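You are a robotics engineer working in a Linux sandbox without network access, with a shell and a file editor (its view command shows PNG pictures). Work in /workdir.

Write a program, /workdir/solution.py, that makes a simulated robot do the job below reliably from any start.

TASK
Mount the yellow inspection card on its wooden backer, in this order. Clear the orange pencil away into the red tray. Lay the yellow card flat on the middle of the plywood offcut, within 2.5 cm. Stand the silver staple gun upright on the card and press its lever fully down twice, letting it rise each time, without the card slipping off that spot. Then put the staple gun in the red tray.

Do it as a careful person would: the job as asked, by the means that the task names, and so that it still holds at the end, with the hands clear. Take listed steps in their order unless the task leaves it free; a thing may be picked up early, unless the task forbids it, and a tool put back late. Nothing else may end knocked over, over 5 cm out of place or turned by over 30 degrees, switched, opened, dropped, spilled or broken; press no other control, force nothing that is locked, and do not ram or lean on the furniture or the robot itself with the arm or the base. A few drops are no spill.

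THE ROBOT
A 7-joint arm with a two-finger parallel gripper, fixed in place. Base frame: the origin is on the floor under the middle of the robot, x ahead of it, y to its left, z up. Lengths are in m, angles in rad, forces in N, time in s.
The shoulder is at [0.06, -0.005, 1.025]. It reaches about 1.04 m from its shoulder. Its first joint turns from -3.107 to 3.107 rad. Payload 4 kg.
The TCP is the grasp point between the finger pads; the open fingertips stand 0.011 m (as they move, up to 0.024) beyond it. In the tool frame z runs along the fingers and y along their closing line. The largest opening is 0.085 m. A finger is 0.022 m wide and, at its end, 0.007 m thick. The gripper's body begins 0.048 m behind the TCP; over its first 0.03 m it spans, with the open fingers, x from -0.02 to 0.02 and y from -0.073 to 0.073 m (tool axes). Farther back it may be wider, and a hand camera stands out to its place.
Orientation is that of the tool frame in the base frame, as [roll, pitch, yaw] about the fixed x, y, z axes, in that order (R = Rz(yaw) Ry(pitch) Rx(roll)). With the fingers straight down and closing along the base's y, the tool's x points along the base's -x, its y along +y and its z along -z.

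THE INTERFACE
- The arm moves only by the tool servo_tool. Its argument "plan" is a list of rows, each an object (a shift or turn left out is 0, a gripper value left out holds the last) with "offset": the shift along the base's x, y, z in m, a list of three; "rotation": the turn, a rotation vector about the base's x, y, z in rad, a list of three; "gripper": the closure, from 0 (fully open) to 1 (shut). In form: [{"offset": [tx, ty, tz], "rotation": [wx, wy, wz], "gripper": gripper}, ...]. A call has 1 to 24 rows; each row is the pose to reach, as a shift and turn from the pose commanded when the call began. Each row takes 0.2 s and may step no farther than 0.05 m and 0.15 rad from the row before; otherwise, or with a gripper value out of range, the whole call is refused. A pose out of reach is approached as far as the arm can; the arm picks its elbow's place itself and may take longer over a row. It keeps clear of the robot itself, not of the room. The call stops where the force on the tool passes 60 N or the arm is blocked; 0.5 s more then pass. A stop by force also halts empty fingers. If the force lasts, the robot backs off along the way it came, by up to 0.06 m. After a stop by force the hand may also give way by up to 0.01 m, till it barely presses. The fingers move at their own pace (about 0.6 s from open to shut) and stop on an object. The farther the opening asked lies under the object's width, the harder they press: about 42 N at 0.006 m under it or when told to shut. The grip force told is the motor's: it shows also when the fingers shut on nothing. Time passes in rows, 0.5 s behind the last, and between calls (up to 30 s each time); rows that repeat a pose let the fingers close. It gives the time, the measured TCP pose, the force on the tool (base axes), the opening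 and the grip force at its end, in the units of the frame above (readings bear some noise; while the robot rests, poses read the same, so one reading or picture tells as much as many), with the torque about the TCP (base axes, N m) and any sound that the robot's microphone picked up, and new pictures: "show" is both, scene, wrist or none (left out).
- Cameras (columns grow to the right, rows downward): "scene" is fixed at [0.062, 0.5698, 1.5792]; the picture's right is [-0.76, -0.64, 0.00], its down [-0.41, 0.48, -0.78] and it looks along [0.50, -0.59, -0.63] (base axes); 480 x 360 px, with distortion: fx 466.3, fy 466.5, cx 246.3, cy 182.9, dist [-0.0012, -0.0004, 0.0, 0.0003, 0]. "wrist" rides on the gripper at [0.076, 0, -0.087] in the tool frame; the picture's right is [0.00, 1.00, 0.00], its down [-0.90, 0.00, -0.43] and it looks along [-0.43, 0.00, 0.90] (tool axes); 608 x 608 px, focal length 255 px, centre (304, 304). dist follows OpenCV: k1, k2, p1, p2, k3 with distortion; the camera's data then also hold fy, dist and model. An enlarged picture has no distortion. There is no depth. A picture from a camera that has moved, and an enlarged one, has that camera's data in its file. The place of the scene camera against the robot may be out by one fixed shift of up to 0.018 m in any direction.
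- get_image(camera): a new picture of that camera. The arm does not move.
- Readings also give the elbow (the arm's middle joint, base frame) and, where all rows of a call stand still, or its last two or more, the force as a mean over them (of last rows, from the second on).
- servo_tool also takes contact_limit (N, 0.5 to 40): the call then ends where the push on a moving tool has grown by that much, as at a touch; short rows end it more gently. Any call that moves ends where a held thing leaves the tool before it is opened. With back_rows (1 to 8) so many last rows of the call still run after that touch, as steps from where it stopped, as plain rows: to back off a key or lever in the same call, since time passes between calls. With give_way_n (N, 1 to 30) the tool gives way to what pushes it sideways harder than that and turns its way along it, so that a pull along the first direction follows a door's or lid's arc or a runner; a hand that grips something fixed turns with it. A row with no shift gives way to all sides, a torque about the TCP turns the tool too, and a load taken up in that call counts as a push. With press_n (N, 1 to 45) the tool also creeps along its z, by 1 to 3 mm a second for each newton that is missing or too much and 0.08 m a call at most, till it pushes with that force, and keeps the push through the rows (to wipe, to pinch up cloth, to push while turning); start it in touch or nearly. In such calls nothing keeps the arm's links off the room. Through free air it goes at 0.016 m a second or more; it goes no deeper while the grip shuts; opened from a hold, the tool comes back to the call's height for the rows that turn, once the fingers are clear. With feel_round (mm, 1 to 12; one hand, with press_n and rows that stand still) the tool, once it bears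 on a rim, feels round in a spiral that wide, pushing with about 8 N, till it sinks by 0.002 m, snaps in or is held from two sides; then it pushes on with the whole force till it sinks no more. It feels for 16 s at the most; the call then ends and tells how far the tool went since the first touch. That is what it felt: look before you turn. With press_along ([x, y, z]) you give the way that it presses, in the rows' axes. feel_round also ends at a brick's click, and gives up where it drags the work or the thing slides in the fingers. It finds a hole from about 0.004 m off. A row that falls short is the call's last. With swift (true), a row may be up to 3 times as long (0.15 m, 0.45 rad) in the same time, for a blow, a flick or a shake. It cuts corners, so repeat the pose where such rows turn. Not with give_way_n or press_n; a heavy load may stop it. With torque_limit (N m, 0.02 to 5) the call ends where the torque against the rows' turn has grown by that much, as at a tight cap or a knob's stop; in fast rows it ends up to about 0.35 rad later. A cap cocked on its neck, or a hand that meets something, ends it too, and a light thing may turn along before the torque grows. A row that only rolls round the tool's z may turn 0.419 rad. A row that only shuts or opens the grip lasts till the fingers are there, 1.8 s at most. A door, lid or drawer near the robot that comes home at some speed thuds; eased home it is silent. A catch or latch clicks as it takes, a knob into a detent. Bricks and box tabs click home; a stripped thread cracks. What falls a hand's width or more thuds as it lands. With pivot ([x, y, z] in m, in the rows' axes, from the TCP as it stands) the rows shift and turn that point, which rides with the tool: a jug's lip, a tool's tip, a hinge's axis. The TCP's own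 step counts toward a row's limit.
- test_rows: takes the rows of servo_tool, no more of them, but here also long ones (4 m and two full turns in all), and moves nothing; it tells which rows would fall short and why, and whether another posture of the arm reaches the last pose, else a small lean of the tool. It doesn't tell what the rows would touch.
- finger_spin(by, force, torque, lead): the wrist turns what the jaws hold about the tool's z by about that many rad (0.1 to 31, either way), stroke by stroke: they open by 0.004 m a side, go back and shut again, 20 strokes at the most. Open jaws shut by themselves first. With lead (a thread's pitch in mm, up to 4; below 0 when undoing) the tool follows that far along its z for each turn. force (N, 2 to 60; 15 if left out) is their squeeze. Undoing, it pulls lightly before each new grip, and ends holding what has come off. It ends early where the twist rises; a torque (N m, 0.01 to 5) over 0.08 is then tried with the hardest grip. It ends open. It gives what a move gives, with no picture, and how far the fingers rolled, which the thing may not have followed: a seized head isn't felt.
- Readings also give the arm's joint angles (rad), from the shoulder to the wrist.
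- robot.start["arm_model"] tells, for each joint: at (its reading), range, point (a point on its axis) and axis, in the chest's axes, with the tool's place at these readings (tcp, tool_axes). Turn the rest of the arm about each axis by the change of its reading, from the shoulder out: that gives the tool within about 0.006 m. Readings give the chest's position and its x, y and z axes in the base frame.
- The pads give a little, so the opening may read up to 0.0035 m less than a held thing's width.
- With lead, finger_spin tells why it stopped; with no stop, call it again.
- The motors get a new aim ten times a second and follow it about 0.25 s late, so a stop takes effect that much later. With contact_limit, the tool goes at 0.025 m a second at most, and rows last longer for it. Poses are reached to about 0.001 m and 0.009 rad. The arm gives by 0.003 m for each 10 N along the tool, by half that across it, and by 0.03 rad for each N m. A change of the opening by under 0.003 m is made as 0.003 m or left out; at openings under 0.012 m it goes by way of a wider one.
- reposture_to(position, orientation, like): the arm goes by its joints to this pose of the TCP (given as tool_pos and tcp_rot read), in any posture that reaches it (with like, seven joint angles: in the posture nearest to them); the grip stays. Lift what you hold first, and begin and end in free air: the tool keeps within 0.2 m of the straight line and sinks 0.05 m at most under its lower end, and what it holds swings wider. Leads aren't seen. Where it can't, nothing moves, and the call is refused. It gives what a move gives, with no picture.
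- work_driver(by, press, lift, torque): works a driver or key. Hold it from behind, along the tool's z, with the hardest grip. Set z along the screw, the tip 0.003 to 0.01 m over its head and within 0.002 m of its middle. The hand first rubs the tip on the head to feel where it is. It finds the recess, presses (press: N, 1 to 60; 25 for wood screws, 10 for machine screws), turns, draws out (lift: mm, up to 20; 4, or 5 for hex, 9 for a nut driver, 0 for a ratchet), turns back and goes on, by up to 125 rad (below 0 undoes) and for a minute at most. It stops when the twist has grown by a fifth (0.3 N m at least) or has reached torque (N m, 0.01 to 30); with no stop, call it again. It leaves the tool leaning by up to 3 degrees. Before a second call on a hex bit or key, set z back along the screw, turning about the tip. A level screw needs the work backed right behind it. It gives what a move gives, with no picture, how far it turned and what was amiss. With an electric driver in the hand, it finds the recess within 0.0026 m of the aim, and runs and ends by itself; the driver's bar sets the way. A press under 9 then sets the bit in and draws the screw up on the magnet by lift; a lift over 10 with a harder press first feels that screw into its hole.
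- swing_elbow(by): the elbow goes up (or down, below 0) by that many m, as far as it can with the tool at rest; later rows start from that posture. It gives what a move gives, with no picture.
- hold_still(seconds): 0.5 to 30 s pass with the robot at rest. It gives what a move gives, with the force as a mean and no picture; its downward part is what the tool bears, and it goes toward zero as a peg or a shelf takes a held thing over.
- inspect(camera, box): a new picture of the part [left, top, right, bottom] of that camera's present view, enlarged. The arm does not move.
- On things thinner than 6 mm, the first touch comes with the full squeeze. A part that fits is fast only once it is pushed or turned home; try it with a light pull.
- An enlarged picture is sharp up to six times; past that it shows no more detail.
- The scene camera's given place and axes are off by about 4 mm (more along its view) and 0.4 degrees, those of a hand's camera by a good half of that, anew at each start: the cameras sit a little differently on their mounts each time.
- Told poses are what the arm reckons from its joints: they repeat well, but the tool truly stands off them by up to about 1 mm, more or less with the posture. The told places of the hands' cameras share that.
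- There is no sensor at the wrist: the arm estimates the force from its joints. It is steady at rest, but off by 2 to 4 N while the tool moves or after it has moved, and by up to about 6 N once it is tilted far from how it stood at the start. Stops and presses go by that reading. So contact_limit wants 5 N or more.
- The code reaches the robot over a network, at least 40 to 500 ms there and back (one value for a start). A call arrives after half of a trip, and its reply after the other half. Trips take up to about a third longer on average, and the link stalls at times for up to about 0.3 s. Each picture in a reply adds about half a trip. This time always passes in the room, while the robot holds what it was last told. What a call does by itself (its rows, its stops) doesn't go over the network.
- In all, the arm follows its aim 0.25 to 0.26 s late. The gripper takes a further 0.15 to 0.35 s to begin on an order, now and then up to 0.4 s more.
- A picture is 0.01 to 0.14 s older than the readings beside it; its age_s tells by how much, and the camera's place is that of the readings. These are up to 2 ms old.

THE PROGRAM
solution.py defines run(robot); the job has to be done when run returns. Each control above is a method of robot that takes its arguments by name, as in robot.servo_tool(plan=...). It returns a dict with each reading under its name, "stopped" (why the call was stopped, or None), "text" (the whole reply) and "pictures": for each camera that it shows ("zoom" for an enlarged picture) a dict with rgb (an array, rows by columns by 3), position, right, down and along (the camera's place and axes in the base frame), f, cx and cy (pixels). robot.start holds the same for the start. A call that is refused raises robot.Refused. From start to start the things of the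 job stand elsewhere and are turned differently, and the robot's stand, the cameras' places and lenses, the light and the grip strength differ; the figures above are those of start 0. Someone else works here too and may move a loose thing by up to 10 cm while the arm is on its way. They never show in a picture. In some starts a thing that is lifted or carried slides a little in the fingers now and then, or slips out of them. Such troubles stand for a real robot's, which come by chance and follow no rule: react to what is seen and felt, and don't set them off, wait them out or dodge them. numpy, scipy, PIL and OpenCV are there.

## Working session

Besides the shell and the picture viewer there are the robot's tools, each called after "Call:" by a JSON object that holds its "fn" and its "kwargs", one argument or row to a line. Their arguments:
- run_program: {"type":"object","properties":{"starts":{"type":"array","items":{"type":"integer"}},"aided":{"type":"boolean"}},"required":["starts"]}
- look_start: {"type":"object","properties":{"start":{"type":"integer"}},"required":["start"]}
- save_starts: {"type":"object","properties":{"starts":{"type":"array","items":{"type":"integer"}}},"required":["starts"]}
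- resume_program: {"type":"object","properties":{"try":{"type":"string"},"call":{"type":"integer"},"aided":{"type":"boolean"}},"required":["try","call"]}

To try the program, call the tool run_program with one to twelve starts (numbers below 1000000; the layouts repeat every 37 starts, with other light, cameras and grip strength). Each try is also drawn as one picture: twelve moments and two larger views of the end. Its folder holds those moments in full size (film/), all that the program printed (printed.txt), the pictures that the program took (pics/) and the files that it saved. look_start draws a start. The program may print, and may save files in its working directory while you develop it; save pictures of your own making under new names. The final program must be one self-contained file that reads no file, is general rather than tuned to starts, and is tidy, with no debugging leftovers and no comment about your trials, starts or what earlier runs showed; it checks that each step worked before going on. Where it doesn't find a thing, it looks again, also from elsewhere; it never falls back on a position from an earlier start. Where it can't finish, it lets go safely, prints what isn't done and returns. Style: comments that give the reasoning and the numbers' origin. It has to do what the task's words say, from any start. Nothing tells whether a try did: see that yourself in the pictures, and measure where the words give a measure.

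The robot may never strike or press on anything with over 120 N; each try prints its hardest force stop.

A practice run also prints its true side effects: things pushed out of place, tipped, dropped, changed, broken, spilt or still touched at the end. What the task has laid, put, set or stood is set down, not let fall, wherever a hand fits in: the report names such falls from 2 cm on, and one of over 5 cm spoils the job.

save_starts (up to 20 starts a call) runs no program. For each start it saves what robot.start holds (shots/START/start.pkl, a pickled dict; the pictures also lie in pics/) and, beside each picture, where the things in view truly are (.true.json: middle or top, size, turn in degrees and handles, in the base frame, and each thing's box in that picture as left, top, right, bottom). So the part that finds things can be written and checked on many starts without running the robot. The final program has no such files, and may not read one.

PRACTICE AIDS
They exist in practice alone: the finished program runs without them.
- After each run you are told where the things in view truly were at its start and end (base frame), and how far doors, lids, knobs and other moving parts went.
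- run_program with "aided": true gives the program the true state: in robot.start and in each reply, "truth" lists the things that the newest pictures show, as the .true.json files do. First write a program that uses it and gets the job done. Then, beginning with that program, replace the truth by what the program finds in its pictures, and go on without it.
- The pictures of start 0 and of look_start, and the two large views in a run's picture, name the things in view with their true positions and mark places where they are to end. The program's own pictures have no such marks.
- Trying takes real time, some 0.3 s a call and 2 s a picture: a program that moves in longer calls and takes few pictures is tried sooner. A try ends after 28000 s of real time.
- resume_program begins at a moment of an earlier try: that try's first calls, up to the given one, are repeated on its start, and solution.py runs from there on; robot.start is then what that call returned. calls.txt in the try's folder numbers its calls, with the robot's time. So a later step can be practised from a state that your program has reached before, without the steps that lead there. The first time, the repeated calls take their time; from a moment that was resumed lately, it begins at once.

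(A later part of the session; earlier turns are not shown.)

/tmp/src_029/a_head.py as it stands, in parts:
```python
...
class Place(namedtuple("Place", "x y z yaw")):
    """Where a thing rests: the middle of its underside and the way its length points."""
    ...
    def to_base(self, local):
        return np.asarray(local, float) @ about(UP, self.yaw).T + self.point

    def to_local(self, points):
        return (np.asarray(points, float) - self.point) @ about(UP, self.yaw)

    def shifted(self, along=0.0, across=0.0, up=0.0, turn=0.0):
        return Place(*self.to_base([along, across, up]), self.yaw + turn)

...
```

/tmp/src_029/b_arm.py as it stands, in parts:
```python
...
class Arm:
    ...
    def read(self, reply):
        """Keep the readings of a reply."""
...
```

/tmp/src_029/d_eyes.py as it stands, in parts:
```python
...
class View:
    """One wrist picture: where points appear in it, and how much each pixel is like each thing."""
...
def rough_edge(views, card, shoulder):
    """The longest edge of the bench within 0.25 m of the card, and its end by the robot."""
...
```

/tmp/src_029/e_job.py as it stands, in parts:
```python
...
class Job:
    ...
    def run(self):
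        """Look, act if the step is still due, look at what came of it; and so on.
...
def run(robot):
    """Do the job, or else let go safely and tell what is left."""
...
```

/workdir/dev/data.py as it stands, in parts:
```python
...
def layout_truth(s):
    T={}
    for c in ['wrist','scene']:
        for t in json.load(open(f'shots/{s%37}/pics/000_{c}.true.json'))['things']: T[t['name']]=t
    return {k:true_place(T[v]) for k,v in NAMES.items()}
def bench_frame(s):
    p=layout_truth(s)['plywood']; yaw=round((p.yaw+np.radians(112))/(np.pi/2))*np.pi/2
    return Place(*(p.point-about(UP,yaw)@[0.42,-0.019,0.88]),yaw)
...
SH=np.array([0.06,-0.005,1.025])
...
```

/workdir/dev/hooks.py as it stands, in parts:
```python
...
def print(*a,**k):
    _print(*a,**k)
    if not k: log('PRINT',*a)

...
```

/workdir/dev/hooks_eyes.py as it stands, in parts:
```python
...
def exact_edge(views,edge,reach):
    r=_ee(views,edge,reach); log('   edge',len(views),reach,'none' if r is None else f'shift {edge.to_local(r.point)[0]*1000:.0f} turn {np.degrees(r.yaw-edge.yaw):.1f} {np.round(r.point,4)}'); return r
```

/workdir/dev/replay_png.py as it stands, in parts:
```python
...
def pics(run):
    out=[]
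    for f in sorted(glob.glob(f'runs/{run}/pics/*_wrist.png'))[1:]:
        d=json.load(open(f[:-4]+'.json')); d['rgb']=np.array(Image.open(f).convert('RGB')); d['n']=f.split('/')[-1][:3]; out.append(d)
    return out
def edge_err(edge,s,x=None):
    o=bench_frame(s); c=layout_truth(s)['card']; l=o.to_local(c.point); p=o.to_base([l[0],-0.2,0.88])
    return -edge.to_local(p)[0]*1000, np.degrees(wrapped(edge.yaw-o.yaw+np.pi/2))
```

```bash
cd /workdir; sed -n 431,859p src/e_job.py
```

```text
                    cost += 40 * max(0.022 - depth, 0) + 0.3 * skew
                    pinch = Pinch(facing, half, depth, grip, in_hand(grip, border))
                    # The drawers' outline has nothing to spare, so 2 mm must stay free.
                    options.append(Option(cost, gap + LEAST_GAP - 0.002, poses, pinch))
        return ranked(options, "take the card")

    def plan_card_spot(self, card):
        """Where on the edge the card can be slid to and best be taken from.

        A card that lies askew may have to be turned square to the edge on the way.
        """
        room = self.room
        gauge = room.gauge(("card", "bench"))
        out = (room.inside_edge(card.point) - self.EDGE_MARGIN) * heading(room.edge.yaw)
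        askew = wrapped(room.edge.yaw - card.yaw, np.pi / 2)
        options = []
        for shift, turn in grid([0, -0.02, 0.02, -0.05, 0.05, -0.09, 0.09, -0.14, 0.14],
                                [0, askew] if abs(askew) > 0.1 else [0]):
            slide = out + shift * heading(room.edge.yaw + np.pi / 2)
            spot = Place(*(card.point + slide)[:2], room.top, card.yaw + turn)
            swept = spot.to_base(outline(CARD)) - np.linspace(0, 0.8, 6)[:, None, None] * slide
            try:
                cost = self.plan_card_grip(spot)[0].cost + self.plan_drag(card, spot)[0].cost
            except NoRoom:
                continue
            tight = np.maximum(0.012 - gauge(swept + 0.004 * UP), 0)
            cost += 4 * abs(shift) + abs(turn) + 60 * tight.max() + 600 * tight.mean()
            options.append(Option(cost, 0, [], spot))
        return ranked(options, "slide the card to the edge")[0].extra

    def plan_drag(self, card, goal):
        """Shut fingertips on the card, on a part that stays supported, and the way to go.

        If no part is supported all the way, a part of the way will do for now.
        """
        gauge = self.room.gauge(("card", "plywood", "bench"))
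        support = self.backing if goal.z > self.room.top + PLYWOOD[2] / 2 else self.room.inside_edge
        card = card._replace(z=goal.z)
        drags = []
        for local, point in zip(self.PRESS_POINTS, card.to_base(self.PRESS_POINTS)):
            for share in (1, 0.7, 0.4):
                stage = Place(*np.add(card, share * np.subtract(goal, card)))
                least = support(np.array([point, stage.to_base(local)])).min()
                if least > self.LEAST_SUPPORT:
                    cost = 3 * (flat_distance(point, card) + 1 - share) + 20 * max(0.025 - least, 0)
                    drags.append((cost, point, stage))
                    break
        options = []
        for drag_cost, point, stage in sorted(drags, key=lambda drag: drag[0])[:15]:
            # Far out, the hand only reaches down if its wrist leans back towards the robot.
            outward = self.arm.bearing(point)
            for side, lean in grid(np.arange(4) * np.pi / 2, [0, 0.3, 0.55]):
                R = about(heading(outward - np.pi / 2), lean) @ downward(outward + side)
                press = Pose(point - lowest_tip(R, 0), R)
                end = carried(press, card, stage)
                poses = [press.raised(0.09), press, end, end.raised(0.09)]
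                cost, gap = self.planner.rate(poses, hand_balls(0), gauge)
                arrival = self.planner.rate(poses[:1], hand_balls(OPEN), gauge)
                cost += drag_cost + 0.5 * arrival.cost + self.planner.effort(press) + lean
                options.append(Option(cost, min(gap, arrival.gap), poses))
        return ranked(options, "slide the card")

    def drag_card(self, goal_for):
        """Slide the card to goal_for(card). The fingers leave it straight up, come what may."""
        arm, self.presses = self.arm, 0
        hover, press, end, above = self.hover_over(
            "card", lambda card: self.plan_drag(card, goal_for(card))).poses
        arm.follow([hover], opening=0.0)
        self.creep([press.raised(0.025)])
        try:
            self.touch_card(press)
            self.slide(press, end)
        finally:
            arm.servo([0.004 * i * UP for i in range(1, 6)])
        self.go([above])

    def touch_card(self, press):
        """Bring the fingertips down on the card, which is expected at the pose press."""
        arm, card = self.arm, self.things["card"]
        # A card that leans on the plywood lies up to 18 mm higher than a flat one.
        if not arm.feel(press.raised(-0.015)) or arm.pose.p[2] > press.p[2] + 0.02:
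            raise Setback("the fingers did not come down on the card")
        tip = arm.pose.p + lowest_tip(arm.pose.R, 0)
        # Had the card been moved at the last moment, the slide could push it off the bench.
        if not self.card_on_plywood():
            self.eyes.look("card", held=tip[None])
            if not card.matches(self.things["card"]):
                raise Setback("the card was moved")
        self.eyes.felt("card", tip - CARD[2] * UP)

    def slide(self, press, end):
        """Press on the card and take it along, 5 mm or 0.04 rad a row, then rest for two rows."""
        arm = self.arm
        # The rubber tips grip better than wood does, so 6 N on the card is enough.
        press_down = dict(press_n=6, press_along=[0, 0, -1])
        arm.servo(np.zeros((3, 3)), **press_down)
        shift = (end.p - arm.pose.p) * [1, 1, 0]
        turn = Rotation.from_matrix(end.R @ press.R.T).as_rotvec()
        count = int(np.clip(max(np.linalg.norm(shift) / 0.005, abs(turn[2]) / 0.04), 1, 21))
        shares = np.minimum(np.arange(1, count + 3) / count, 1)[:, None]
        arm.servo(shares * shift, shares * turn, **press_down)
        self.things["card"] = taken_along(self.things["card"], press, arm.pose)

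    def plan_card_lay(self, pinch):
        """Rest the card's far side on the plywood, lower its near side, slip out from under it.

        The knuckles keep the hand from coming down level, so the card is hinged on its
        far side. Once the jaws are open its near side rides on the lower pad, which at
        48 degrees is steep enough to slide out from under it rather than drag it along.
        """
        plywood = self.things["plywood"]
        jaws, low = 0.03, -np.sign(pinch.grip.R[2, 1])
        # Card and fingers may come down to the wood; the rest of the hand may not.
        hand = hand_balls(jaws, fingers=False), self.room.gauge(("card", "plywood"))
        loaded = with_load(jaws, pinch.load), self.room.gauge(("card", "plywood", "bench"))
        contact = np.array([0, low * jaws / 2, fingertip(jaws) - pinch.depth])
        tip = grid([-0.011, 0.011], [low * (jaws / 2 + 0.007)], [fingertip(jaws)])
        options = []
        for turn, tilt in np.radians(grid(np.arange(0, 360, 7.5), [22, 28, 35, 43, 52])):
            # The middle of the hinge stays 20 mm inside the plywood, or the card would roll.
            across = pinch.half * np.sin(turn)
            shift = np.sign(across) * np.clip(abs(across) - 0.02, 0, abs(across) / 2)
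            flat = plywood.shifted(0, -shift, PLYWOOD[2], turn)
            level = carried(pinch.grip.raised(-0.002), pinch.facing, flat)
            hinge, axis = flat.to_base([pinch.half, 0, 0]), heading(flat.yaw + np.pi / 2)
            R = about(axis, tilt)
            touch = Pose(hinge + 0.001 * UP + R @ (level.p - hinge), R @ level.R)
            joint_travel = np.abs(self.arm.posture(touch) - self.arm.posture(pinch.grip))
            if joint_travel[4] > 1.6:    # the wrist would have to flip over on the way
                continue
            steep = about(axis, max(np.radians(48), tilt + 0.15)) @ level.R
            height = 0.002 + ((contact - tip) @ steep.T)[:, 2].max()
            span = np.sqrt(4 * pinch.half ** 2 - height ** 2)
            side = flat.to_base([pinch.half - span, 0, height])
            lowered = Pose(side - steep @ contact, steep)
            out = lowered.moved(-0.035 * heading(flat.yaw))
            poses = [touch.raised(0.025), touch, lowered, out, out.raised(0.05)]
            cost, gap = self.planner.rate(poses, *hand)
            arrival = self.planner.rate(poses[:2], *loaded)
            skew = abs(wrapped(turn + (pinch.half < CARD[0] / 2) * np.pi / 2, np.pi))
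            cost += 0.5 * arrival.cost + 1.5 * skew + 2 * tilt + 0.3 * joint_travel.max()
            options.append(Option(cost, min(gap, arrival.gap + LEAST_GAP), poses, flat))
        return ranked(options, "lay the card")

    def plan_card_carry(self, card):
        """The grips at the edge, rated also by how well they let the card be laid."""
        options = []
        for option in self.plan_card_grip(card)[:8]:
            with suppress(NoRoom):
                lay = self.plan_card_lay(option.extra)[0]
                options.append(option._replace(cost=option.cost + lay.cost))
        return ranked(options, "carry the card")

    def card_at_edge(self):
        """Whether the card stands out far enough, at a spot where the hand gets at it."""
        card = self.things["card"]
        if abs(self.room.inside_edge(card.point) - self.EDGE_MARGIN) > 0.006:
            return False
        spot = self.plan_card_spot(card)
        return flat_distance(card, spot) < 0.025 and abs(card.yaw - spot.yaw) < 0.1

    def slide_card_to_edge(self):
        self.drag_card(self.plan_card_spot)

    def centre_card(self):
        def middle(card):
            return self.things["plywood"].shifted(up=PLYWOOD[2])._replace(yaw=card.yaw)
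        self.drag_card(middle)

    def move_card(self):
        """Take the card by its faces where it stands out, and lay it on the plywood."""
        arm = self.arm
        _, _, poses, pinch = self.reach(self.plan_card_carry(self.things["card"]))
        arm.grip(0.03)
        self.go(poses[1:3])
        self.creep([pinch.grip], 0.004)
        self.go([pinch.grip])
        self.take("card", outline(CARD) + 0.002 * UP)
        self.go([pinch.grip.raised(0.03)], 0.01)
        _, _, poses, flat = self.reach(self.plan_card_lay(pinch))
        self.go([poses[1]], 0.006)
        card = self.held.place
        self.let_go(0.03)
        self.things["card"] = flat.shifted(turn=card.yaw - pinch.facing.yaw)
        self.go([poses[2]], 0.004)
        self.go([poses[3]], 0.005)
        self.go([poses[4]])

    # -------------------------------------------------------------- the staple gun

    GUN_SETBACK = 0.018   # the gun stands this far back, which brings its nose onto the card

    # The hand's lean towards the nose, and the camera's side: 0 is the nose's. The lever
    # rises towards the tail, so a hand that leans that way must keep its camera off it.
    GUN_GRIPS = np.vstack([grid([0.0, 0.1, 0.25, 0.4, 0.55], [0, np.pi]),
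                           grid([-0.12, -0.25, -0.35], [0])])

    @staticmethod
    def gun_grip(gun, lean, side):
        """On the frame's top bar, astride the lever, with the palm 5 mm or more above it."""
        R = about(heading(gun.yaw + np.pi / 2), lean) @ downward(gun.yaw + side)
        return Pose(gun.to_base([0.01, 0, 0.075 + 0.032 * max(-lean, 0)]) - 0.013 * R[:, 2], R)

    def gun_entries(self, gun, lean, side):
        """Ways in to a grip: from above, or from the nose, to which the lever slopes down."""
        grip, nose = self.gun_grip(gun, lean, side), heading(gun.yaw)
        return [[grip.raised(0.095), grip],
                [grip.moved(0.045 * nose + 0.085 * UP), grip],
                [grip.moved(0.10 * nose + 0.07 * UP), grip.moved(0.03 * nose + 0.005 * UP), grip]]

    def plan_gun_entry(self, gun, lean, side):
        """The best way in to a grip. The reach may tilt the hand by 0.2 rad at the most."""
        gauge = self.room.gauge(("gun", "bench", "card", "plywood", "tray's inside"))
        options = []
        for i, poses in enumerate(self.gun_entries(gun, lean, side)):
            poses = [self.arm.reaching(pose) for pose in poses]
            cost, gap = self.planner.rate(poses, hand_balls(0.07), gauge)
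            tilt = poses[-1].angle_to(self.gun_grip(gun, lean, side))
            options.append(Option(cost + 0.1 * i + 10 * tilt, gap if tilt < 0.21 else -1, poses))
        return min(options, key=lambda option: option.cost)

    def spots_on_card(self):
        """Along the plywood, either way round, so that the whole sole is backed."""
        card, plywood = self.things["card"], self.things["plywood"]
        for turn in (0, np.pi):
            middle = Place(card.x, card.y, plywood.z + PLYWOOD[2] + CARD[2], plywood.yaw + turn)
            yield 0.0, middle.shifted(-self.GUN_SETBACK)

    def spots_in_tray(self):
        """Upright along the tray, beside the pencil."""
        tray = self.things["tray"]
        pencil = self.things["pencil"].to_base(outline(PENCIL, 0.02))
        spots = grid([0, -0.012, 0.012], np.linspace(-0.04, 0.04, 9), [0, np.pi])
        for along, across, turn in spots:
            spot = tray.shifted(along, across, TRAY_FLOOR[2], turn)
            gap = np.abs(spot.to_local(pencil)[:, 1]).min() - 0.025    # from the 50 mm wide foot
            yield 100 * max(0.018 - gap, 0) + 12 * abs(along) + 4 * abs(across), spot

    def spots_aside(self):
        """Free places on the bench, more than a card's width behind its edge."""
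        room = self.room
        gauge = room.gauge(("gun", "bench"))
        steps = np.arange(0, 0.3, 0.025)
        for back, along, turn in grid(0.2 + steps, 0.07 + steps, [0, np.pi]):
            spot = room.edge.shifted(-back, room.end - np.sign(room.end) * along, turn=turn)
            gap = gauge(spot.to_base(GUN_POINTS) + 0.005 * UP).min()
            yield 200 * max(0.02 - gap, 0) + 10 * max(0.08 - gap, 0), spot

    def plan_gun_drop(self, lean, side, spots, rise):
        """With this grip: down from rise above each of the best spots(), and out again."""
        gauge = self.room.gauge(("gun", "bench", "card", "plywood", "pencil", "tray's inside"))
        options = []
        for cost, spot in sorted(spots(), key=lambda item: item[0])[:24]:
            leave = self.plan_gun_entry(spot, lean, side)
            level = self.gun_grip(spot, lean, side)
            load = in_hand(level, spot.to_base(GUN_POINTS))
            poses, _ = self.plan_set_down(level, load, rise)
            lower = self.planner.rate(poses, with_load(0.035, load), gauge)
            options.append(Option(cost + leave.cost + lower.cost, min(leave.gap, lower.gap),
                                  poses + leave.poses[-2::-1], spot))
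        return options

    def plan_gun_grip(self, gun, spots, rise):
        """The grip that suits both where the gun stands and where it has to go."""
        options = []
        for lean, side in self.GUN_GRIPS:
            take = self.plan_gun_entry(gun, lean, side)
            for drop in self.plan_gun_drop(lean, side, spots, rise):
                turn = np.abs(self.arm.posture(take.poses[-1]) - self.arm.posture(drop.poses[1]))[6]
                cost = take.cost + drop.cost + 0.25 * turn + self.planner.effort(take.poses[0])
                cost += 0.5 * abs(lean - 0.2) + 1.5 * max(-lean, 0)
                options.append(Option(cost, min(take.gap, drop.gap), take.poses, (lean, side)))
        return ranked(options, "move the staple gun")

    def move_gun(self, target, spots, rise):
        """Take the gun to one of spots(), which depend on the place of the thing target."""
        option = self.hover_over("gun", lambda gun: self.plan_gun_grip(gun, spots, rise))
        self.arm.follow(option.poses[:1], opening=0.07)
        self.creep(option.poses[1:])
        self.take("gun", GUN_POINTS)
        self.go([self.arm.reaching(self.held.grip.raised(0.02))], 0.006)

        def drops():
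            options = [drop._replace(cost=drop.cost + 5 * self.planner.effort(drop.poses[0]))
                       for drop in self.plan_gun_drop(*option.extra, spots, rise)]
            return ranked(options, "set the gun down")
        poses = self.carry(drops, target).poses
        self.set_down(poses[1])
        self.let_go(0.07)
        self.go(poses[2:], 0.015)

    def stand_gun_on_card(self):
        self.move_gun("card", self.spots_on_card, 0.025)

    def stand_gun_aside(self):
        self.move_gun("card", self.spots_aside, 0.025)

    def put_gun_away(self):
        self.move_gun("tray", self.spots_in_tray, TRAY[2] + 0.015)

    def gun_on_card(self):
        """Whether the gun stands on the card's middle, so that the plywood backs the push."""
        gun, card, plywood = (self.things[name] for name in ("gun", "card", "plywood"))
        along, across, _ = gun.to_local(card.point)
        return (abs(along - self.GUN_SETBACK) < 0.014 and abs(across) < 0.015
                and abs(wrapped(gun.yaw - plywood.yaw, np.pi)) < 0.2)

    def plan_press(self, gun):
        """Shut fingertips on the lever, 35 mm behind the gun's middle.

        Farther back the push would fall behind the card and lift the nose.
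        """
        gauge = self.room.gauge(("gun",))
        top = np.interp(-0.035 - 0.011, *np.transpose([LEVER_REAR, LEVER_FRONT]))
        options = []
        for side in (0, np.pi):
            touch = Pose(gun.to_base([-0.035, 0, top + fingertip(0)]), downward(gun.yaw + side))
            poses = [touch.raised(0.04), touch, touch.raised(-0.035)]
            cost, gap = self.planner.rate(poses, hand_balls(0), gauge)
            options.append(Option(cost + self.planner.effort(touch) + 0.1 * side, gap, poses))
        return ranked(options, "press the lever")

    def press_lever(self):
        """Push the lever to its stop and let it up again."""
        arm = self.arm
        hover, touch, _ = self.hover_over("gun", self.plan_press).poses
        gun = self.things["gun"]
        arm.follow([hover], opening=0.0)
        self.go([touch.raised(0.012)])
        if not arm.feel(touch.raised(-0.012), springy=True):
            raise Setback("the lever is not up where it was seen")
        first = arm.pose.p[2]
        # The fingers follow the lever's arc, 4 mm backwards over its 33 mm stroke.
        # The arm gives way under the load, so it takes more than 33 mm of rows.
        stroke = -UP - 0.07 * heading(gun.yaw)
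        arm.servo([0.005 * i * stroke for i in range(1, 7)])
        # It fires at about 30 N. It is at its stop once more push brings no more way.
        for _ in range(12):
            height, push = arm.pose.p[2], arm.force[2]
            arm.servo([0.002 * stroke, 0.004 * stroke])
            at_stop = height - arm.pose.p[2] < 0.0007 and arm.force[2] > push + 2
            if at_stop or arm.stopped or arm.force[2] > 48:
                break
        depth = first - arm.pose.p[2]
        arm.servo([0.003 * i * -stroke for i in range(1, 21)])    # eased up, lest it snap back
        self.go([hover])
        if not at_stop or depth < 0.028:
            raise Setback("the lever did not reach its stop")
        self.presses += 1

    # -------------------------------------------------------------- the order of it

    def next_step(self):
        """The first thing left to do, by all that was seen so far; None at the end."""
        if not self.in_tray("pencil"):
            return Step(0, ("tray", "pencil"), self.move_pencil, 6)
        # The task allows 25 mm and the camera errs by up to 6 mm. A card is laid to
        # within 10 mm, which leaves it 9 mm to shift under the gun.
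        gun_there = self.room.over("plywood", self.things["gun"].point)
        if self.card_offset() > (0.019 if gun_there or self.presses else 0.010):
            # If the card twice finds no room, the gun is all that may be moved to make some.
            if gun_there or self.cramped % 3 == 2:
                return Step(1, ("card", "gun"), self.stand_gun_aside, 3)
            if self.card_on_plywood():
                return Step(1, ("plywood", "card"), self.centre_card, 8)
            if not self.card_at_edge():
                return Step(1, ("card",), self.slide_card_to_edge, 12)
            return Step(1, ("plywood", "card"), self.move_card, 6)
        if self.presses < 2:
            if not self.gun_on_card():
                return Step(2, ("card", "gun"), self.stand_gun_on_card, 6)
            return Step(3, ("gun",), self.press_lever, 8)
        if not self.in_tray("gun"):
            return Step(4, ("tray", "gun"), self.put_gun_away, 6)
        return None

    def review(self, names):
        """Look at each of these things, and at what it lies on or what lies on it."""
        partners = {"tray": ["pencil"], "card": ["plywood"], "plywood": ["card"], "gun": ["card"]}
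        for name in names:
            near = [other for other in partners.get(name, [])
                    if flat_distance(self.things[name], self.things[other]) < 0.1]
            self.locate(name, *near)

    def run(self):
        """Look, act if the step is still due, look at what came of it; and so on.

        An undisturbed job takes about ten rounds; the limits only end a hopeless one.
        """
        tries, unchecked = Counter(), ()
        for _ in range(60):
            try:
                if len(self.things) < len(SIZES):
                    self.survey()
                if self.cramped and unchecked:
                    self.look_round(unchecked[0])
                self.review(unchecked)
                step, unchecked = self.next_step(), ()
                self.review(step.things if step else ("tray", "gun", "card"))
                if step != self.next_step():
                    continue
                if step is None:
                    return
                self.part, unchecked = step.part, step.things[-1:]
                tries[step] += 1
                if tries[step] > step.tries:
                    break
                step.action()
                self.cramped = 0
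            except (Setback, self.arm.robot.Refused) as setback:
                print(f"Setback: {setback}. Looking again.")
                self.back_off()
                self.cramped += isinstance(setback, NoRoom)
                tries["setbacks"] += 1
                if tries["setbacks"] > 12:
                    break
        raise GiveUp("too many tries went wrong")


def run(robot):
    """Do the job, or else let go safely and tell what is left."""
    job = Job(robot)
    try:
        job.run()
    except (GiveUp, robot.Refused) as reason:
        job.back_off()
        print(f"Stopped, as {reason}. Not done: {'; '.join(PARTS[job.part:])}.")
    else:
        print("Done.")
```

```bash
cd /workdir; cat dev/edge_stats.py dev/replay_png.py; cat dev/data.py; cat dev/hooks.py dev/hooks_eyes.py; ls runs | tail -20; cat dev/summ3.py
```

```text
exec(open('dev/replay_png.py').read())
import os
from multiprocessing import Pool
def one(run):
    s=int(run.split('start')[1]); P=pics(run); o=bench_frame(s); c=layout_truth(s)['card']
    l=o.to_local(c.point); true=Place(*o.to_base([l[0],-0.2,0.88]),o.yaw-np.pi/2)
    out=[]
    if len(P)<10: return out
    room=Room(); eyes=Eyes(None,room,SH)
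    V=[View(p) for p in P[:3]]
    middle=np.r_[SH[:2]+[0.5,0],0.88]
    try:
        edge,end=rough_edge(V,c,SH); e=exact_edge(V,edge,0.03)
        out.append((run,'survey',edge_err(edge,s),e and edge_err(e,s)))
    except Exception as ex: out.append((run,'exc',str(ex),None))
    for p in P[3:]:
        pos=true.to_local(p['position'])
        if -0.16<pos[0]<0.2 and abs(pos[1])<0.13 and pos[2]<0.34:
            v=View(p)
            r=[exact_edge([v],true.shifted(d),0.03) for d in (0,0.016)]
            out.append((run,p['n'],pos,[x and edge_err(x,s) for x in r]))
    return out
if __name__=='__main__':
    runs=[r[5:] for r in sorted(glob.glob('runs/0*_start*')) if int(r[5:8])>=17]
    with Pool(4) as pool: R=sum(pool.map(one,runs),[])
    pickle.dump(R,open('/tmp/edge_stats.pkl','wb'))
import sys
exec(open('dev/data.py').read()); load_eyes()
from PIL import Image
def pics(run):
    out=[]
    for f in sorted(glob.glob(f'runs/{run}/pics/*_wrist.png'))[1:]:
        d=json.load(open(f[:-4]+'.json')); d['rgb']=np.array(Image.open(f).convert('RGB')); d['n']=f.split('/')[-1][:3]; out.append(d)
    return out
def edge_err(edge,s,x=None):
    o=bench_frame(s); c=layout_truth(s)['card']; l=o.to_local(c.point); p=o.to_base([l[0],-0.2,0.88])
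    return -edge.to_local(p)[0]*1000, np.degrees(wrapped(edge.yaw-o.yaw+np.pi/2))
import sys,json,pickle,glob,time,numpy as np
exec(''.join(open(f).read() for f in ['src/a_head.py']))
NAMES={'pencil':'carpenter pencil','card':'inspection placard','plywood':'plywood offcut','tray':'punch list tray','gun':'staple gun'}
def true_place(t):
    c=t.get('centre',t.get('top')); z=t['foot_top_z'][0] if 'foot_top_z' in t else c[2]-0.004
    return Place(c[0],c[1],z,np.radians(t['yaw']))
def layout_truth(s):
    T={}
    for c in ['wrist','scene']:
        for t in json.load(open(f'shots/{s%37}/pics/000_{c}.true.json'))['things']: T[t['name']]=t
    return {k:true_place(T[v]) for k,v in NAMES.items()}
def bench_frame(s):
    p=layout_truth(s)['plywood']; yaw=round((p.yaw+np.radians(112))/(np.pi/2))*np.pi/2
    return Place(*(p.point-about(UP,yaw)@[0.42,-0.019,0.88]),yaw)
def proj(pic,P):
    d=np.asarray(P)-pic['position']; z=d@pic['along']
    return np.c_[pic['cx']+pic['f']*(d@pic['right'])/z,pic['cy']+pic['f']*(d@pic['down'])/z]
def startpics():
    for s in range(37): yield s,pickle.load(open(f'shots/{s}/start.pkl','rb'))['pictures']['wrist'],layout_truth(s)
def runpics(pat='runs/0*_start*'):
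    for r in sorted(glob.glob(pat)):
        for f in sorted(glob.glob(r+'/v0*.pkl')):
            d=pickle.load(open(f,'rb'))
            if 'chain' in d: yield int(r.split('start')[1]),f,d

def load_eyes():
    exec(''.join(open(f).read() for f in ['src/b_arm.py','src/c_room.py','src/d_eyes.py']),globals())
def seen_place(k,p):
    return p.shifted(-0.0122) if k=='pencil' else p
def held_points(d):
    if not d.get('held') and d['opening']>0.08: return None
    k=d.get('held') or ('pencil' if d['opening']<0.02 else 'gun')
    if k not in d['truth']: return None
    p,R=d['pose']; t=d['truth'][k]; pl=true_place(t)
    if k=='gun': return pl.to_base(grid([-0.09,0.09],[-0.015,0.015],[0,0.11]))
    return pl.to_base(outline(PENCIL))
def err(k,a,b):
    l=b.to_local(a.point); per=2*np.pi if k=='gun' else np.pi
    return np.r_[l*1000,np.degrees(wrapped(a.yaw-b.yaw,per))]
SH=np.array([0.06,-0.005,1.025])
def surveys(pat='runs/0*_start*'):
    for r in sorted(glob.glob(pat)):
        ds=[pickle.load(open(f,'rb')) for f in sorted(glob.glob(r+'/v00[1-7].pkl'))]
        ds=[d for d in ds if 'survey' in d.get('chain',())]
        if ds: yield int(r.split('start')[1]),r,ds
def show_hull(room,s):
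    corner,cell,field=room.clutter; o=bench_frame(s)
    xs,ys,zs=np.arange(0.25,1.15,0.0025),np.arange(0.45,-0.25,-0.0025),np.arange(0.89,1.25,0.01)
    P=o.to_base(grid(ys,xs,zs)[:,[1,0,2]]); d=ndimage.map_coordinates(field,((P-corner)/cell).T,order=0,cval=1).reshape(len(ys),len(xs),-1)
    h=((d<0.001)*(zs-0.88)).max(-1); im=cv2.applyColorMap((h/0.36*255).astype(np.uint8),cv2.COLORMAP_TURBO); im[h==0]=230
    px=lambda p:np.int32(np.c_[(p[:,0]-0.25)/0.0025,(0.45-p[:,1])/0.0025])
    for k,pl in room.things.items():
        sz=dict(pencil=PENCIL,card=CARD,plywood=PLYWOOD,tray=TRAY,gun=GUN)[k]
        cv2.polylines(im,[cv2.convexHull(px(o.to_local(pl.to_base(outline(sz)))))],True,(0,0,0),1)
    for x,y,a in ((0.748,0.07,80),(0.852,-0.012,110)):
        cv2.polylines(im,[px(Place(x,y,0,np.radians(a)).to_base([[-.062,-.035,0],[.09,-.035,0],[.09,0,0],[.17,0,0],[.09,0,0],[.09,.035,0],[-.062,.035,0]]))],True,(255,0,255),1)
    cv2.putText(im,str(s),(3,15),0,0.5,(0,0,0),1); im[-1]=0; im[:,-1]=0
    return im
def montage(ims,cols,out='view/a.png'):
    ims=list(ims)
    while len(ims)%cols: ims.append(ims[0]*0)
    cv2.imwrite(out,np.vstack([np.hstack(ims[i:i+cols]) for i in range(0,len(ims),cols)]))
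def allpics():
    """(label, start, picture, true places, held)"""
    for s in list(range(37))+list(range(1000,1060)):
        yield f's{s}',s,pickle.load(open(f'shots/{s}/start.pkl','rb'))['pictures']['wrist'],layout_truth(s),None
    for s,f,d in runpics():
        if f.startswith('runs/00[1-6]') or f.startswith('runs/006'): continue
        T=layout_truth(s); T.update({k:true_place(t) for k,t in d['truth'].items()})
        yield f[5:].replace('start',''),s,d['pic'],T,held_points(d)
def draw_fit(v,k,place,reach=0.004,im=None):
    im=np.ascontiguousarray(v.rgb.astype(np.uint8)[...,::-1]) if im is None else im
    pts,n,found,ins=v.edges(k,place,reach); px=v.project(place.to_base(pts))
    for p,q,i in zip(px,found,ins):
        cv2.circle(im,tuple(np.int32(np.round(p))),1,(255,0,0) if i else (255,0,255),-1)
        if np.isfinite(q).all(): cv2.circle(im,tuple(np.int32(np.round(q))),1,(0,255,0),-1)
    return im
def replay(r,upto):
    """Room and Clutter as they were after snap number upto of a dev run."""
    D=[pickle.load(open(f'{r}/v{i:03d}.pkl','rb')) for i in range(1,upto+2)]
    room=Room()
    def state(d): room.top,room.edge,room.end=d['top'],Place(*d['edge']),d['end']; room.things.clear(); room.things.update({k:Place(*p) for k,p in d['things'].items()})
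    state(D[3]); c=Clutter(room,SH)
    for i,d in enumerate(D[:-1]):
        if i>=3: state(D[i+1]); room.things.update({k:Place(*p) for k,p in d['things'].items() if k not in room.things})
        if d['held_points'] is None and d['opening']>0.08: c.see_through(View(d['pic']))
    room.clutter=c.distances(); return room,c,D

# ---- dev hooks
_init=Job.__init__
def _i(self,robot):
    global JOB; JOB=self; _init(self,robot)
Job.__init__=_i
_route=Planner.route
def _r(self,goal,*a,**k):
    t=time.process_time(); r=_route(self,goal,*a,**k); opening,load,skip=a
    if r is None: log('blocked',goal.p); return r
    g=self.rate_samples(np.array([p.p for p in r]),np.array([p.R for p in r]),hand_balls(opening) if load is None else with_load(opening,load),self.room.gauge(skip))
    log('route',goal.p,'cost',float(g.cost),'gap',float(g.gap),'n',len(r),'cpu',round(time.process_time()-t,1)); return r
Planner.route=_r
_read=Arm.read
def _rd(self,reply):
    _read(self,reply); self.clock=reply['clock']
    ex=[l for l in reply['text'].split('\n') if l.startswith(('heard','out of reach'))]
    if reply['stopped'] or ex: log('t',reply['clock'],self.pose.p,'F',self.force,'w',self.opening,(reply['stopped'] or '')[:70],ex)
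Arm.read=_rd
_rep=Arm.reposture
def _rp(self,pose):
    q=self.joints; r=_rep(self,pose); log('reposture',r,np.round(q,2),'->',np.round(self.joints,2)); return r
Arm.reposture=_rp
_re=Arm.raise_elbow
def _rel(self):
    w=self.postures(self.pose.p[None],self.pose.R[None])[1][0]; e=self.elbow; p=self.pose.p; t=self.clock; _re(self)
    if self.clock!=t: log('elbow off',float(np.linalg.norm(w-e)),'->',float(np.linalg.norm(w-self.elbow)),'tcp moved',float(np.linalg.norm(p-self.pose.p)),'dt',round(self.clock-t,1),np.round(self.joints,2))
Arm.raise_elbow=_rel
_print=print
def print(*a,**k):
    _print(*a,**k)
    if not k: log('PRINT',*a)

for _n in ('move_pencil','slide_card_to_edge','centre_card','move_card','stand_gun_on_card','stand_gun_aside','press_lever','put_gun_away'):
    def _w(self,_f=getattr(Job,_n),_n=_n): log('STEP',_n,'t',self.arm.clock); return _f(self)
    setattr(Job,_n,_w)

def _extra(tag):
    r=JOB.eyes.robot.get_image(camera='wrist'); SNAPS[0]+=1; room=JOB.room; h=JOB.held
    pickle.dump(dict(pic=r['pictures']['wrist'],truth={},now=[],chain=[tag],tag=(tag,),opening=JOB.arm.opening,pose=tuple(JOB.arm.pose),held=h and h[0],held_place=h and tuple(h.place),held_grip=h and tuple(h.grip),
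                     held_points=None if not h else JOB.arm.pose.p+h.load@JOB.arm.pose.R.T,all=r.get('truth'),
                     things={k:tuple(p) for k,p in room.things.items()},top=room.top,edge=room.edge and tuple(room.edge),end=room.end),open(f'x{SNAPS[0]:03d}.pkl','wb'))
    log('extra',SNAPS[0],tag)
_take=Job.take
def _t(self,name,points):
    _take(self,name,points)
Job.take=_t
_sd=Job.set_down
def _s2(self,pose):
    _sd(self,pose); log('set down dz',float(self.arm.pose.p[2]-pose.p[2]),'w',self.arm.opening)
Job.set_down=_s2

_feel=Arm.feel
def _fl(self,goal,step=0.002,springy=False):
    a=self.pose.p; r=_feel(self,goal,step,springy); log('feel',a,'->',goal.p,'got',self.pose.p,r,'F',self.force,'w',self.opening,'q',np.round(self.joints,2)); return r
Arm.feel=_fl


# ---- dev hooks (eyes)
import pickle, time, sys
NAMES={'pencil':'carpenter pencil','card':'inspection placard','plywood':'plywood offcut','tray':'punch list tray','gun':'staple gun'}
def log(*a):
    with open('log.txt','a') as f: print(*[np.round(x,4) if isinstance(x,(float,np.ndarray)) else x for x in a],file=f)
def true_place(t):
    c=t.get('centre',t.get('top')); z=t['foot_top_z'][0] if 'foot_top_z' in t else c[2]-0.004
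    return Place(c[0],c[1],z,np.radians(t['yaw']))
TRUTH={}; NOW=[]; SNAPS=[0]
def _snap(self,held=None):
    r=self.robot.get_image(camera='wrist'); SNAPS[0]+=1; NOW.clear()
    for t in r.get('truth') or ():
        for k,v in NAMES.items():
            if t['name']==v: TRUTH[k]=t; NOW.append(k)
    f=sys._getframe(1); chain=[]; tag=f.f_locals.get('names',())
    while f and f.f_code.co_name!='run': chain.append(f.f_code.co_name); f=f.f_back
    room=self.room
    pickle.dump(dict(pic=r['pictures']['wrist'],truth=dict(TRUTH),now=list(NOW),chain=chain,tag=tag,opening=JOB.arm.opening,pose=tuple(JOB.arm.pose),held=JOB.held and JOB.held[0],held_points=held,all=r.get('truth'),
                     things={k:tuple(p) for k,p in room.things.items()},top=room.top,edge=room.edge and tuple(room.edge),end=room.end),open(f'v{SNAPS[0]:03d}.pkl','wb'))
    log('snap',SNAPS[0],'t',JOB.arm.clock,'/'.join([c for c in chain[::-1] if c not in('look','_l','_s','review','<lambda>')][-3:]),tag,'w',JOB.arm.opening)
    return View(r['pictures']['wrist'],held)
Eyes.snap=_snap
LAST={}
_bf=Eyes.best_fit
def _b(self,name,views,starts):
    LAST[name]=f=_bf(self,name,views,starts); return f
Eyes.best_fit=_b
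def _report(self,old,names):
    for name,f in LAST.items():
        p=self.room.things.get(name); ok=p is not old.get(name)
        if not ok and name not in names: continue
        msg=f'   {name} {("ok" if name in names else "NOTICED") if ok else "MISS"} {np.round(f.place[:3],4)} {np.degrees(f.place.yaw):.0f} share {f.share:.2f} n {f.count:.0f} doubt {f.doubt*1000:.1f}'
        if ok and name in old: msg+=f' moved {flat_distance(old[name],p)*1000:.0f}'+(' !!' if not old[name].matches(p) else '')
        if name in NOW and p is not None:
            T=true_place(TRUTH[name]); T=T.shifted(-0.0122) if name=='pencil' else T
            msg+=f' err {np.round(T.to_local(p.point)*1000,1)} {np.degrees(wrapped(p.yaw-T.yaw,2*np.pi if name=="gun" else np.pi)):.1f} tilt {TRUTH[name].get("tilt")}'
        if name=='card' and ok: msg+=f' edge {self.room.inside_edge(p.point)*1000:.0f}'
        log(msg)
_look=Eyes.look
def _l(self,*names,held=None):
    old=dict(self.room.things); LAST.clear(); r=_look(self,*names,held=held); _report(self,old,names); return r
Eyes.look=_l
_search=Eyes.search
def _s(self,views):
    old=dict(self.room.things); LAST.clear(); r=_search(self,views); _report(self,old,list(BODIES)); log('search missing',r); return r
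Eyes.search=_s
_felt=Eyes.felt
def _fe(self,name,z): _felt(self,name,z); log('felt',name,'z',float(z[2]),'top',float(self.room.top))
Eyes.felt=_fe

_ee=exact_edge
def exact_edge(views,edge,reach):
    r=_ee(views,edge,reach); log('   edge',len(views),reach,'none' if r is None else f'shift {edge.to_local(r.point)[0]*1000:.0f} turn {np.degrees(r.yaw-edge.yaw):.1f} {np.round(r.point,4)}'); return r
031_start5018
031_start5019
031_start5020
031_start5021
031_start5022
031_start5023
032_start5024
032_start5025
032_start5026
032_start5027
032_start5028
032_start5029
032_start5030
032_start5031
032_start5032
032_start5033
032_start5034
032_start5035
033_start5024
033_start5031
import sys,glob,re
for r in sorted(glob.glob(f'runs/{sys.argv[1]}_start*')):
    L=open(r+'/log.txt').read().split('\n'); out=[]
    ab=dict(move_pencil='P',slide_card_to_edge='e',centre_card='c',move_card='C',stand_gun_on_card='G',stand_gun_aside='A',press_lever='l',put_gun_away='T')
    print(r,''.join(ab[l.split()[1]] for l in L if l.startswith('STEP')),'min gap',min([float(l.split('gap')[1].split()[0]) for l in L if l.startswith('route')]+[1]))
    sn=""; n=0
    for l in L:
        if l.startswith('snap'): sn=' '.join(l.split()[1:5])
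        if '!!' in l or 'MISS' in l or 'NOTICED' in l or ('PRINT' in l and 'Done.' not in l) or (l.startswith('t ') and 'changed by as much' not in l and 'None' not in l and not re.search(r"w [\d.]+ +\['heard[^']*'\]$",l)) or 'reposture False' in l:
            if 'carry' in sn and 'card MISS' in l or re.search(r'card ok.*moved (1\d|2[0-2]) !!',l): continue
            n+=1
            if n<12: print('   ',sn,'|',l.strip()[:170])
```

```bash
cd /workdir; nproc; cat > dev/edge_stats2.py <<'EOF'
exec(open('dev/replay_png.py').read())
import os
from multiprocessing import Pool
WIN=[(0,0.03),(-0.02,0.05),(-0.035,0.07),(-0.05,0.08)]
CW=[(0,0.03),(-0.01,0.04),(-0.02,0.05)]
def one(run):
    s=int(run.split('start')[1]); P=pics(run); o=bench_frame(s); c=layout_truth(s)['card']
    l=o.to_local(c.point); true=Place(*o.to_base([l[0],-0.2,0.88]),o.yaw-np.pi/2)
    out=[]
    if len(P)<10: return out
    V=[View(p) for p in P[:3]]
    edge,end=rough_edge(V,c,SH)
    r=[exact_edge(V,edge.shifted(a),b) for a,b in WIN]
    out.append((run,'survey',edge_err(edge,s),[e and edge_err(e,s) for e in r],-true.to_local(c.point)[0]))
    for p in P[3:]:
        pos=true.to_local(p['position'])
        if -0.16<pos[0]<0.2 and abs(pos[1])<0.13 and 0.15<pos[2]<0.38:
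            v=View(p)
            r=[[exact_edge([v],true.shifted(d+a),b) for d in (-0.01,0,0.023)] for a,b in CW]
            out.append((run,p['n'],pos,[[x and edge_err(x,s) for x in y] for y in r]))
    return out
if __name__=='__main__':
    cv2.setNumThreads(1)
    runs=[r[5:] for r in sorted(glob.glob('runs/0*_start*')) if int(r[5:8])>=17]
    with Pool(4) as pool: R=sum(pool.map(one,runs),[])
    pickle.dump(R,open('/tmp/edge_stats2.pkl','wb'))
EOF
time OMP_NUM_THREADS=1 python3 dev/edge_stats2.py
python3 - <<'EOF'
import pickle,numpy as np
R=pickle.load(open('/tmp/edge_stats2.pkl','rb'))
S=[r for r in R if r[1]=='survey']; C=[r for r in R if r[1]!='survey']
print(len(S),len(C),'card dist',np.percentile([r[4] for r in S],[0,50,100]))
for i in range(4):
    e=np.array([r[3][i] for r in S if r[3][i]]); print('survey',i,'none',len(S)-len(e),np.percentile(e[:,0],[0,2,50,98,100]).round(1),np.percentile(e[:,1],[0,2,50,98,100]).round(1))
for lo,hi in((0.15,0.25),(0.25,0.4)):
  CC=[r for r in C if lo<r[2][2]<hi]
  for i in range(3):
    for j in range(3):
        e=np.array([r[3][i][j] for r in CC if r[3][i][j]]); print(lo,'close',i,j,len(CC),'none',len(CC)-len(e),np.percentile(e[:,0],[0,2,50,98,100]).round(1),np.percentile(e[:,1],[0,2,50,98,100]).round(1))
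EOF
```

```text
2
143 853 card dist [0.036 0.054 0.117]
survey 0 none 1 [-5.  -4.2 -0.   7.1 23. ] [-0.6 -0.5  0.   0.3  0.4]
survey 1 none 0 [-9.2 -5.  -0.   4.   6. ] [-0.5 -0.4  0.   0.4  2.4]
survey 2 none 6 [-5.  -4.3 -0.   4.   6. ] [-0.6 -0.3  0.   0.4  0.6]
survey 3 none 11 [-5.  -4.4 -0.   4.   6. ] [-0.7 -0.4  0.   0.4  0.6]
0.15 close 0 0 189 none 34 [-5. -4. -1.  3.  5.] [-0.8 -0.8  0.   0.4  0.6]
0.15 close 0 1 189 none 33 [-5. -4. -1.  3.  6.] [-0.8 -0.7  0.   0.4  0.6]
0.15 close 0 2 189 none 20 [-6. -4. -1.  3.  5.] [-0.8 -0.7  0.   0.4  0.6]
0.15 close 1 0 189 none 40 [-6. -4. -1.  3.  5.] [-0.6 -0.4  0.   0.5  3.9]
0.15 close 1 1 189 none 35 [-6. -4. -1.  3.  5.] [-0.6 -0.4  0.   0.5  3.9]
0.15 close 1 2 189 none 31 [-6. -4. -1.  3.  6.] [-0.8 -0.7  0.   0.5  3.9]
0.15 close 2 0 189 none 47 [-6. -4. -1.  3.  3.] [-0.5 -0.3  0.   0.5  3.9]
0.15 close 2 1 189 none 45 [-6. -4. -1.  3.  5.] [-0.5 -0.3  0.   0.5  3.9]
0.15 close 2 2 189 none 35 [-6. -4. -1.  3.  5.] [-0.5 -0.3  0.   0.5  3.9]
0.25 close 0 0 664 none 11 [-5. -4.  0.  5.  7.] [-0.8 -0.4  0.   0.3  1.2]
0.25 close 0 1 664 none 10 [-5. -4.  0.  5.  7.] [-0.8 -0.4  0.   0.4  1.3]
0.25 close 0 2 664 none 8 [-5. -4. -0.  5.  7.] [-0.8 -0.4  0.   0.3  1.3]
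0.25 close 1 0 664 none 17 [-58.  -4.   0.   5.   8.] [-0.9 -0.5  0.   0.5  1.7]
0.25 close 1 1 664 none 13 [-6. -4.  0.  5.  8.] [-1.3 -0.5  0.   0.4  1.4]
0.25 close 1 2 664 none 10 [-6. -4.  0.  5.  8.] [-1.3 -0.5  0.   0.4  1.4]
0.25 close 2 0 664 none 18 [-74. -68.   0.   5.   8.] [-1.  -0.6  0.   0.5  1.7]
0.25 close 2 1 664 none 17 [-70. -68.   0.   5.   8.] [-0.9 -0.6  0.   0.5  1.7]
0.25 close 2 2 664 none 12 [-6. -4.  0.  5.  8.] [-1.3 -0.5  0.   0.3  1.4]
real	3m3.208s
user	5m40.719s
sys	0m14.126s
```

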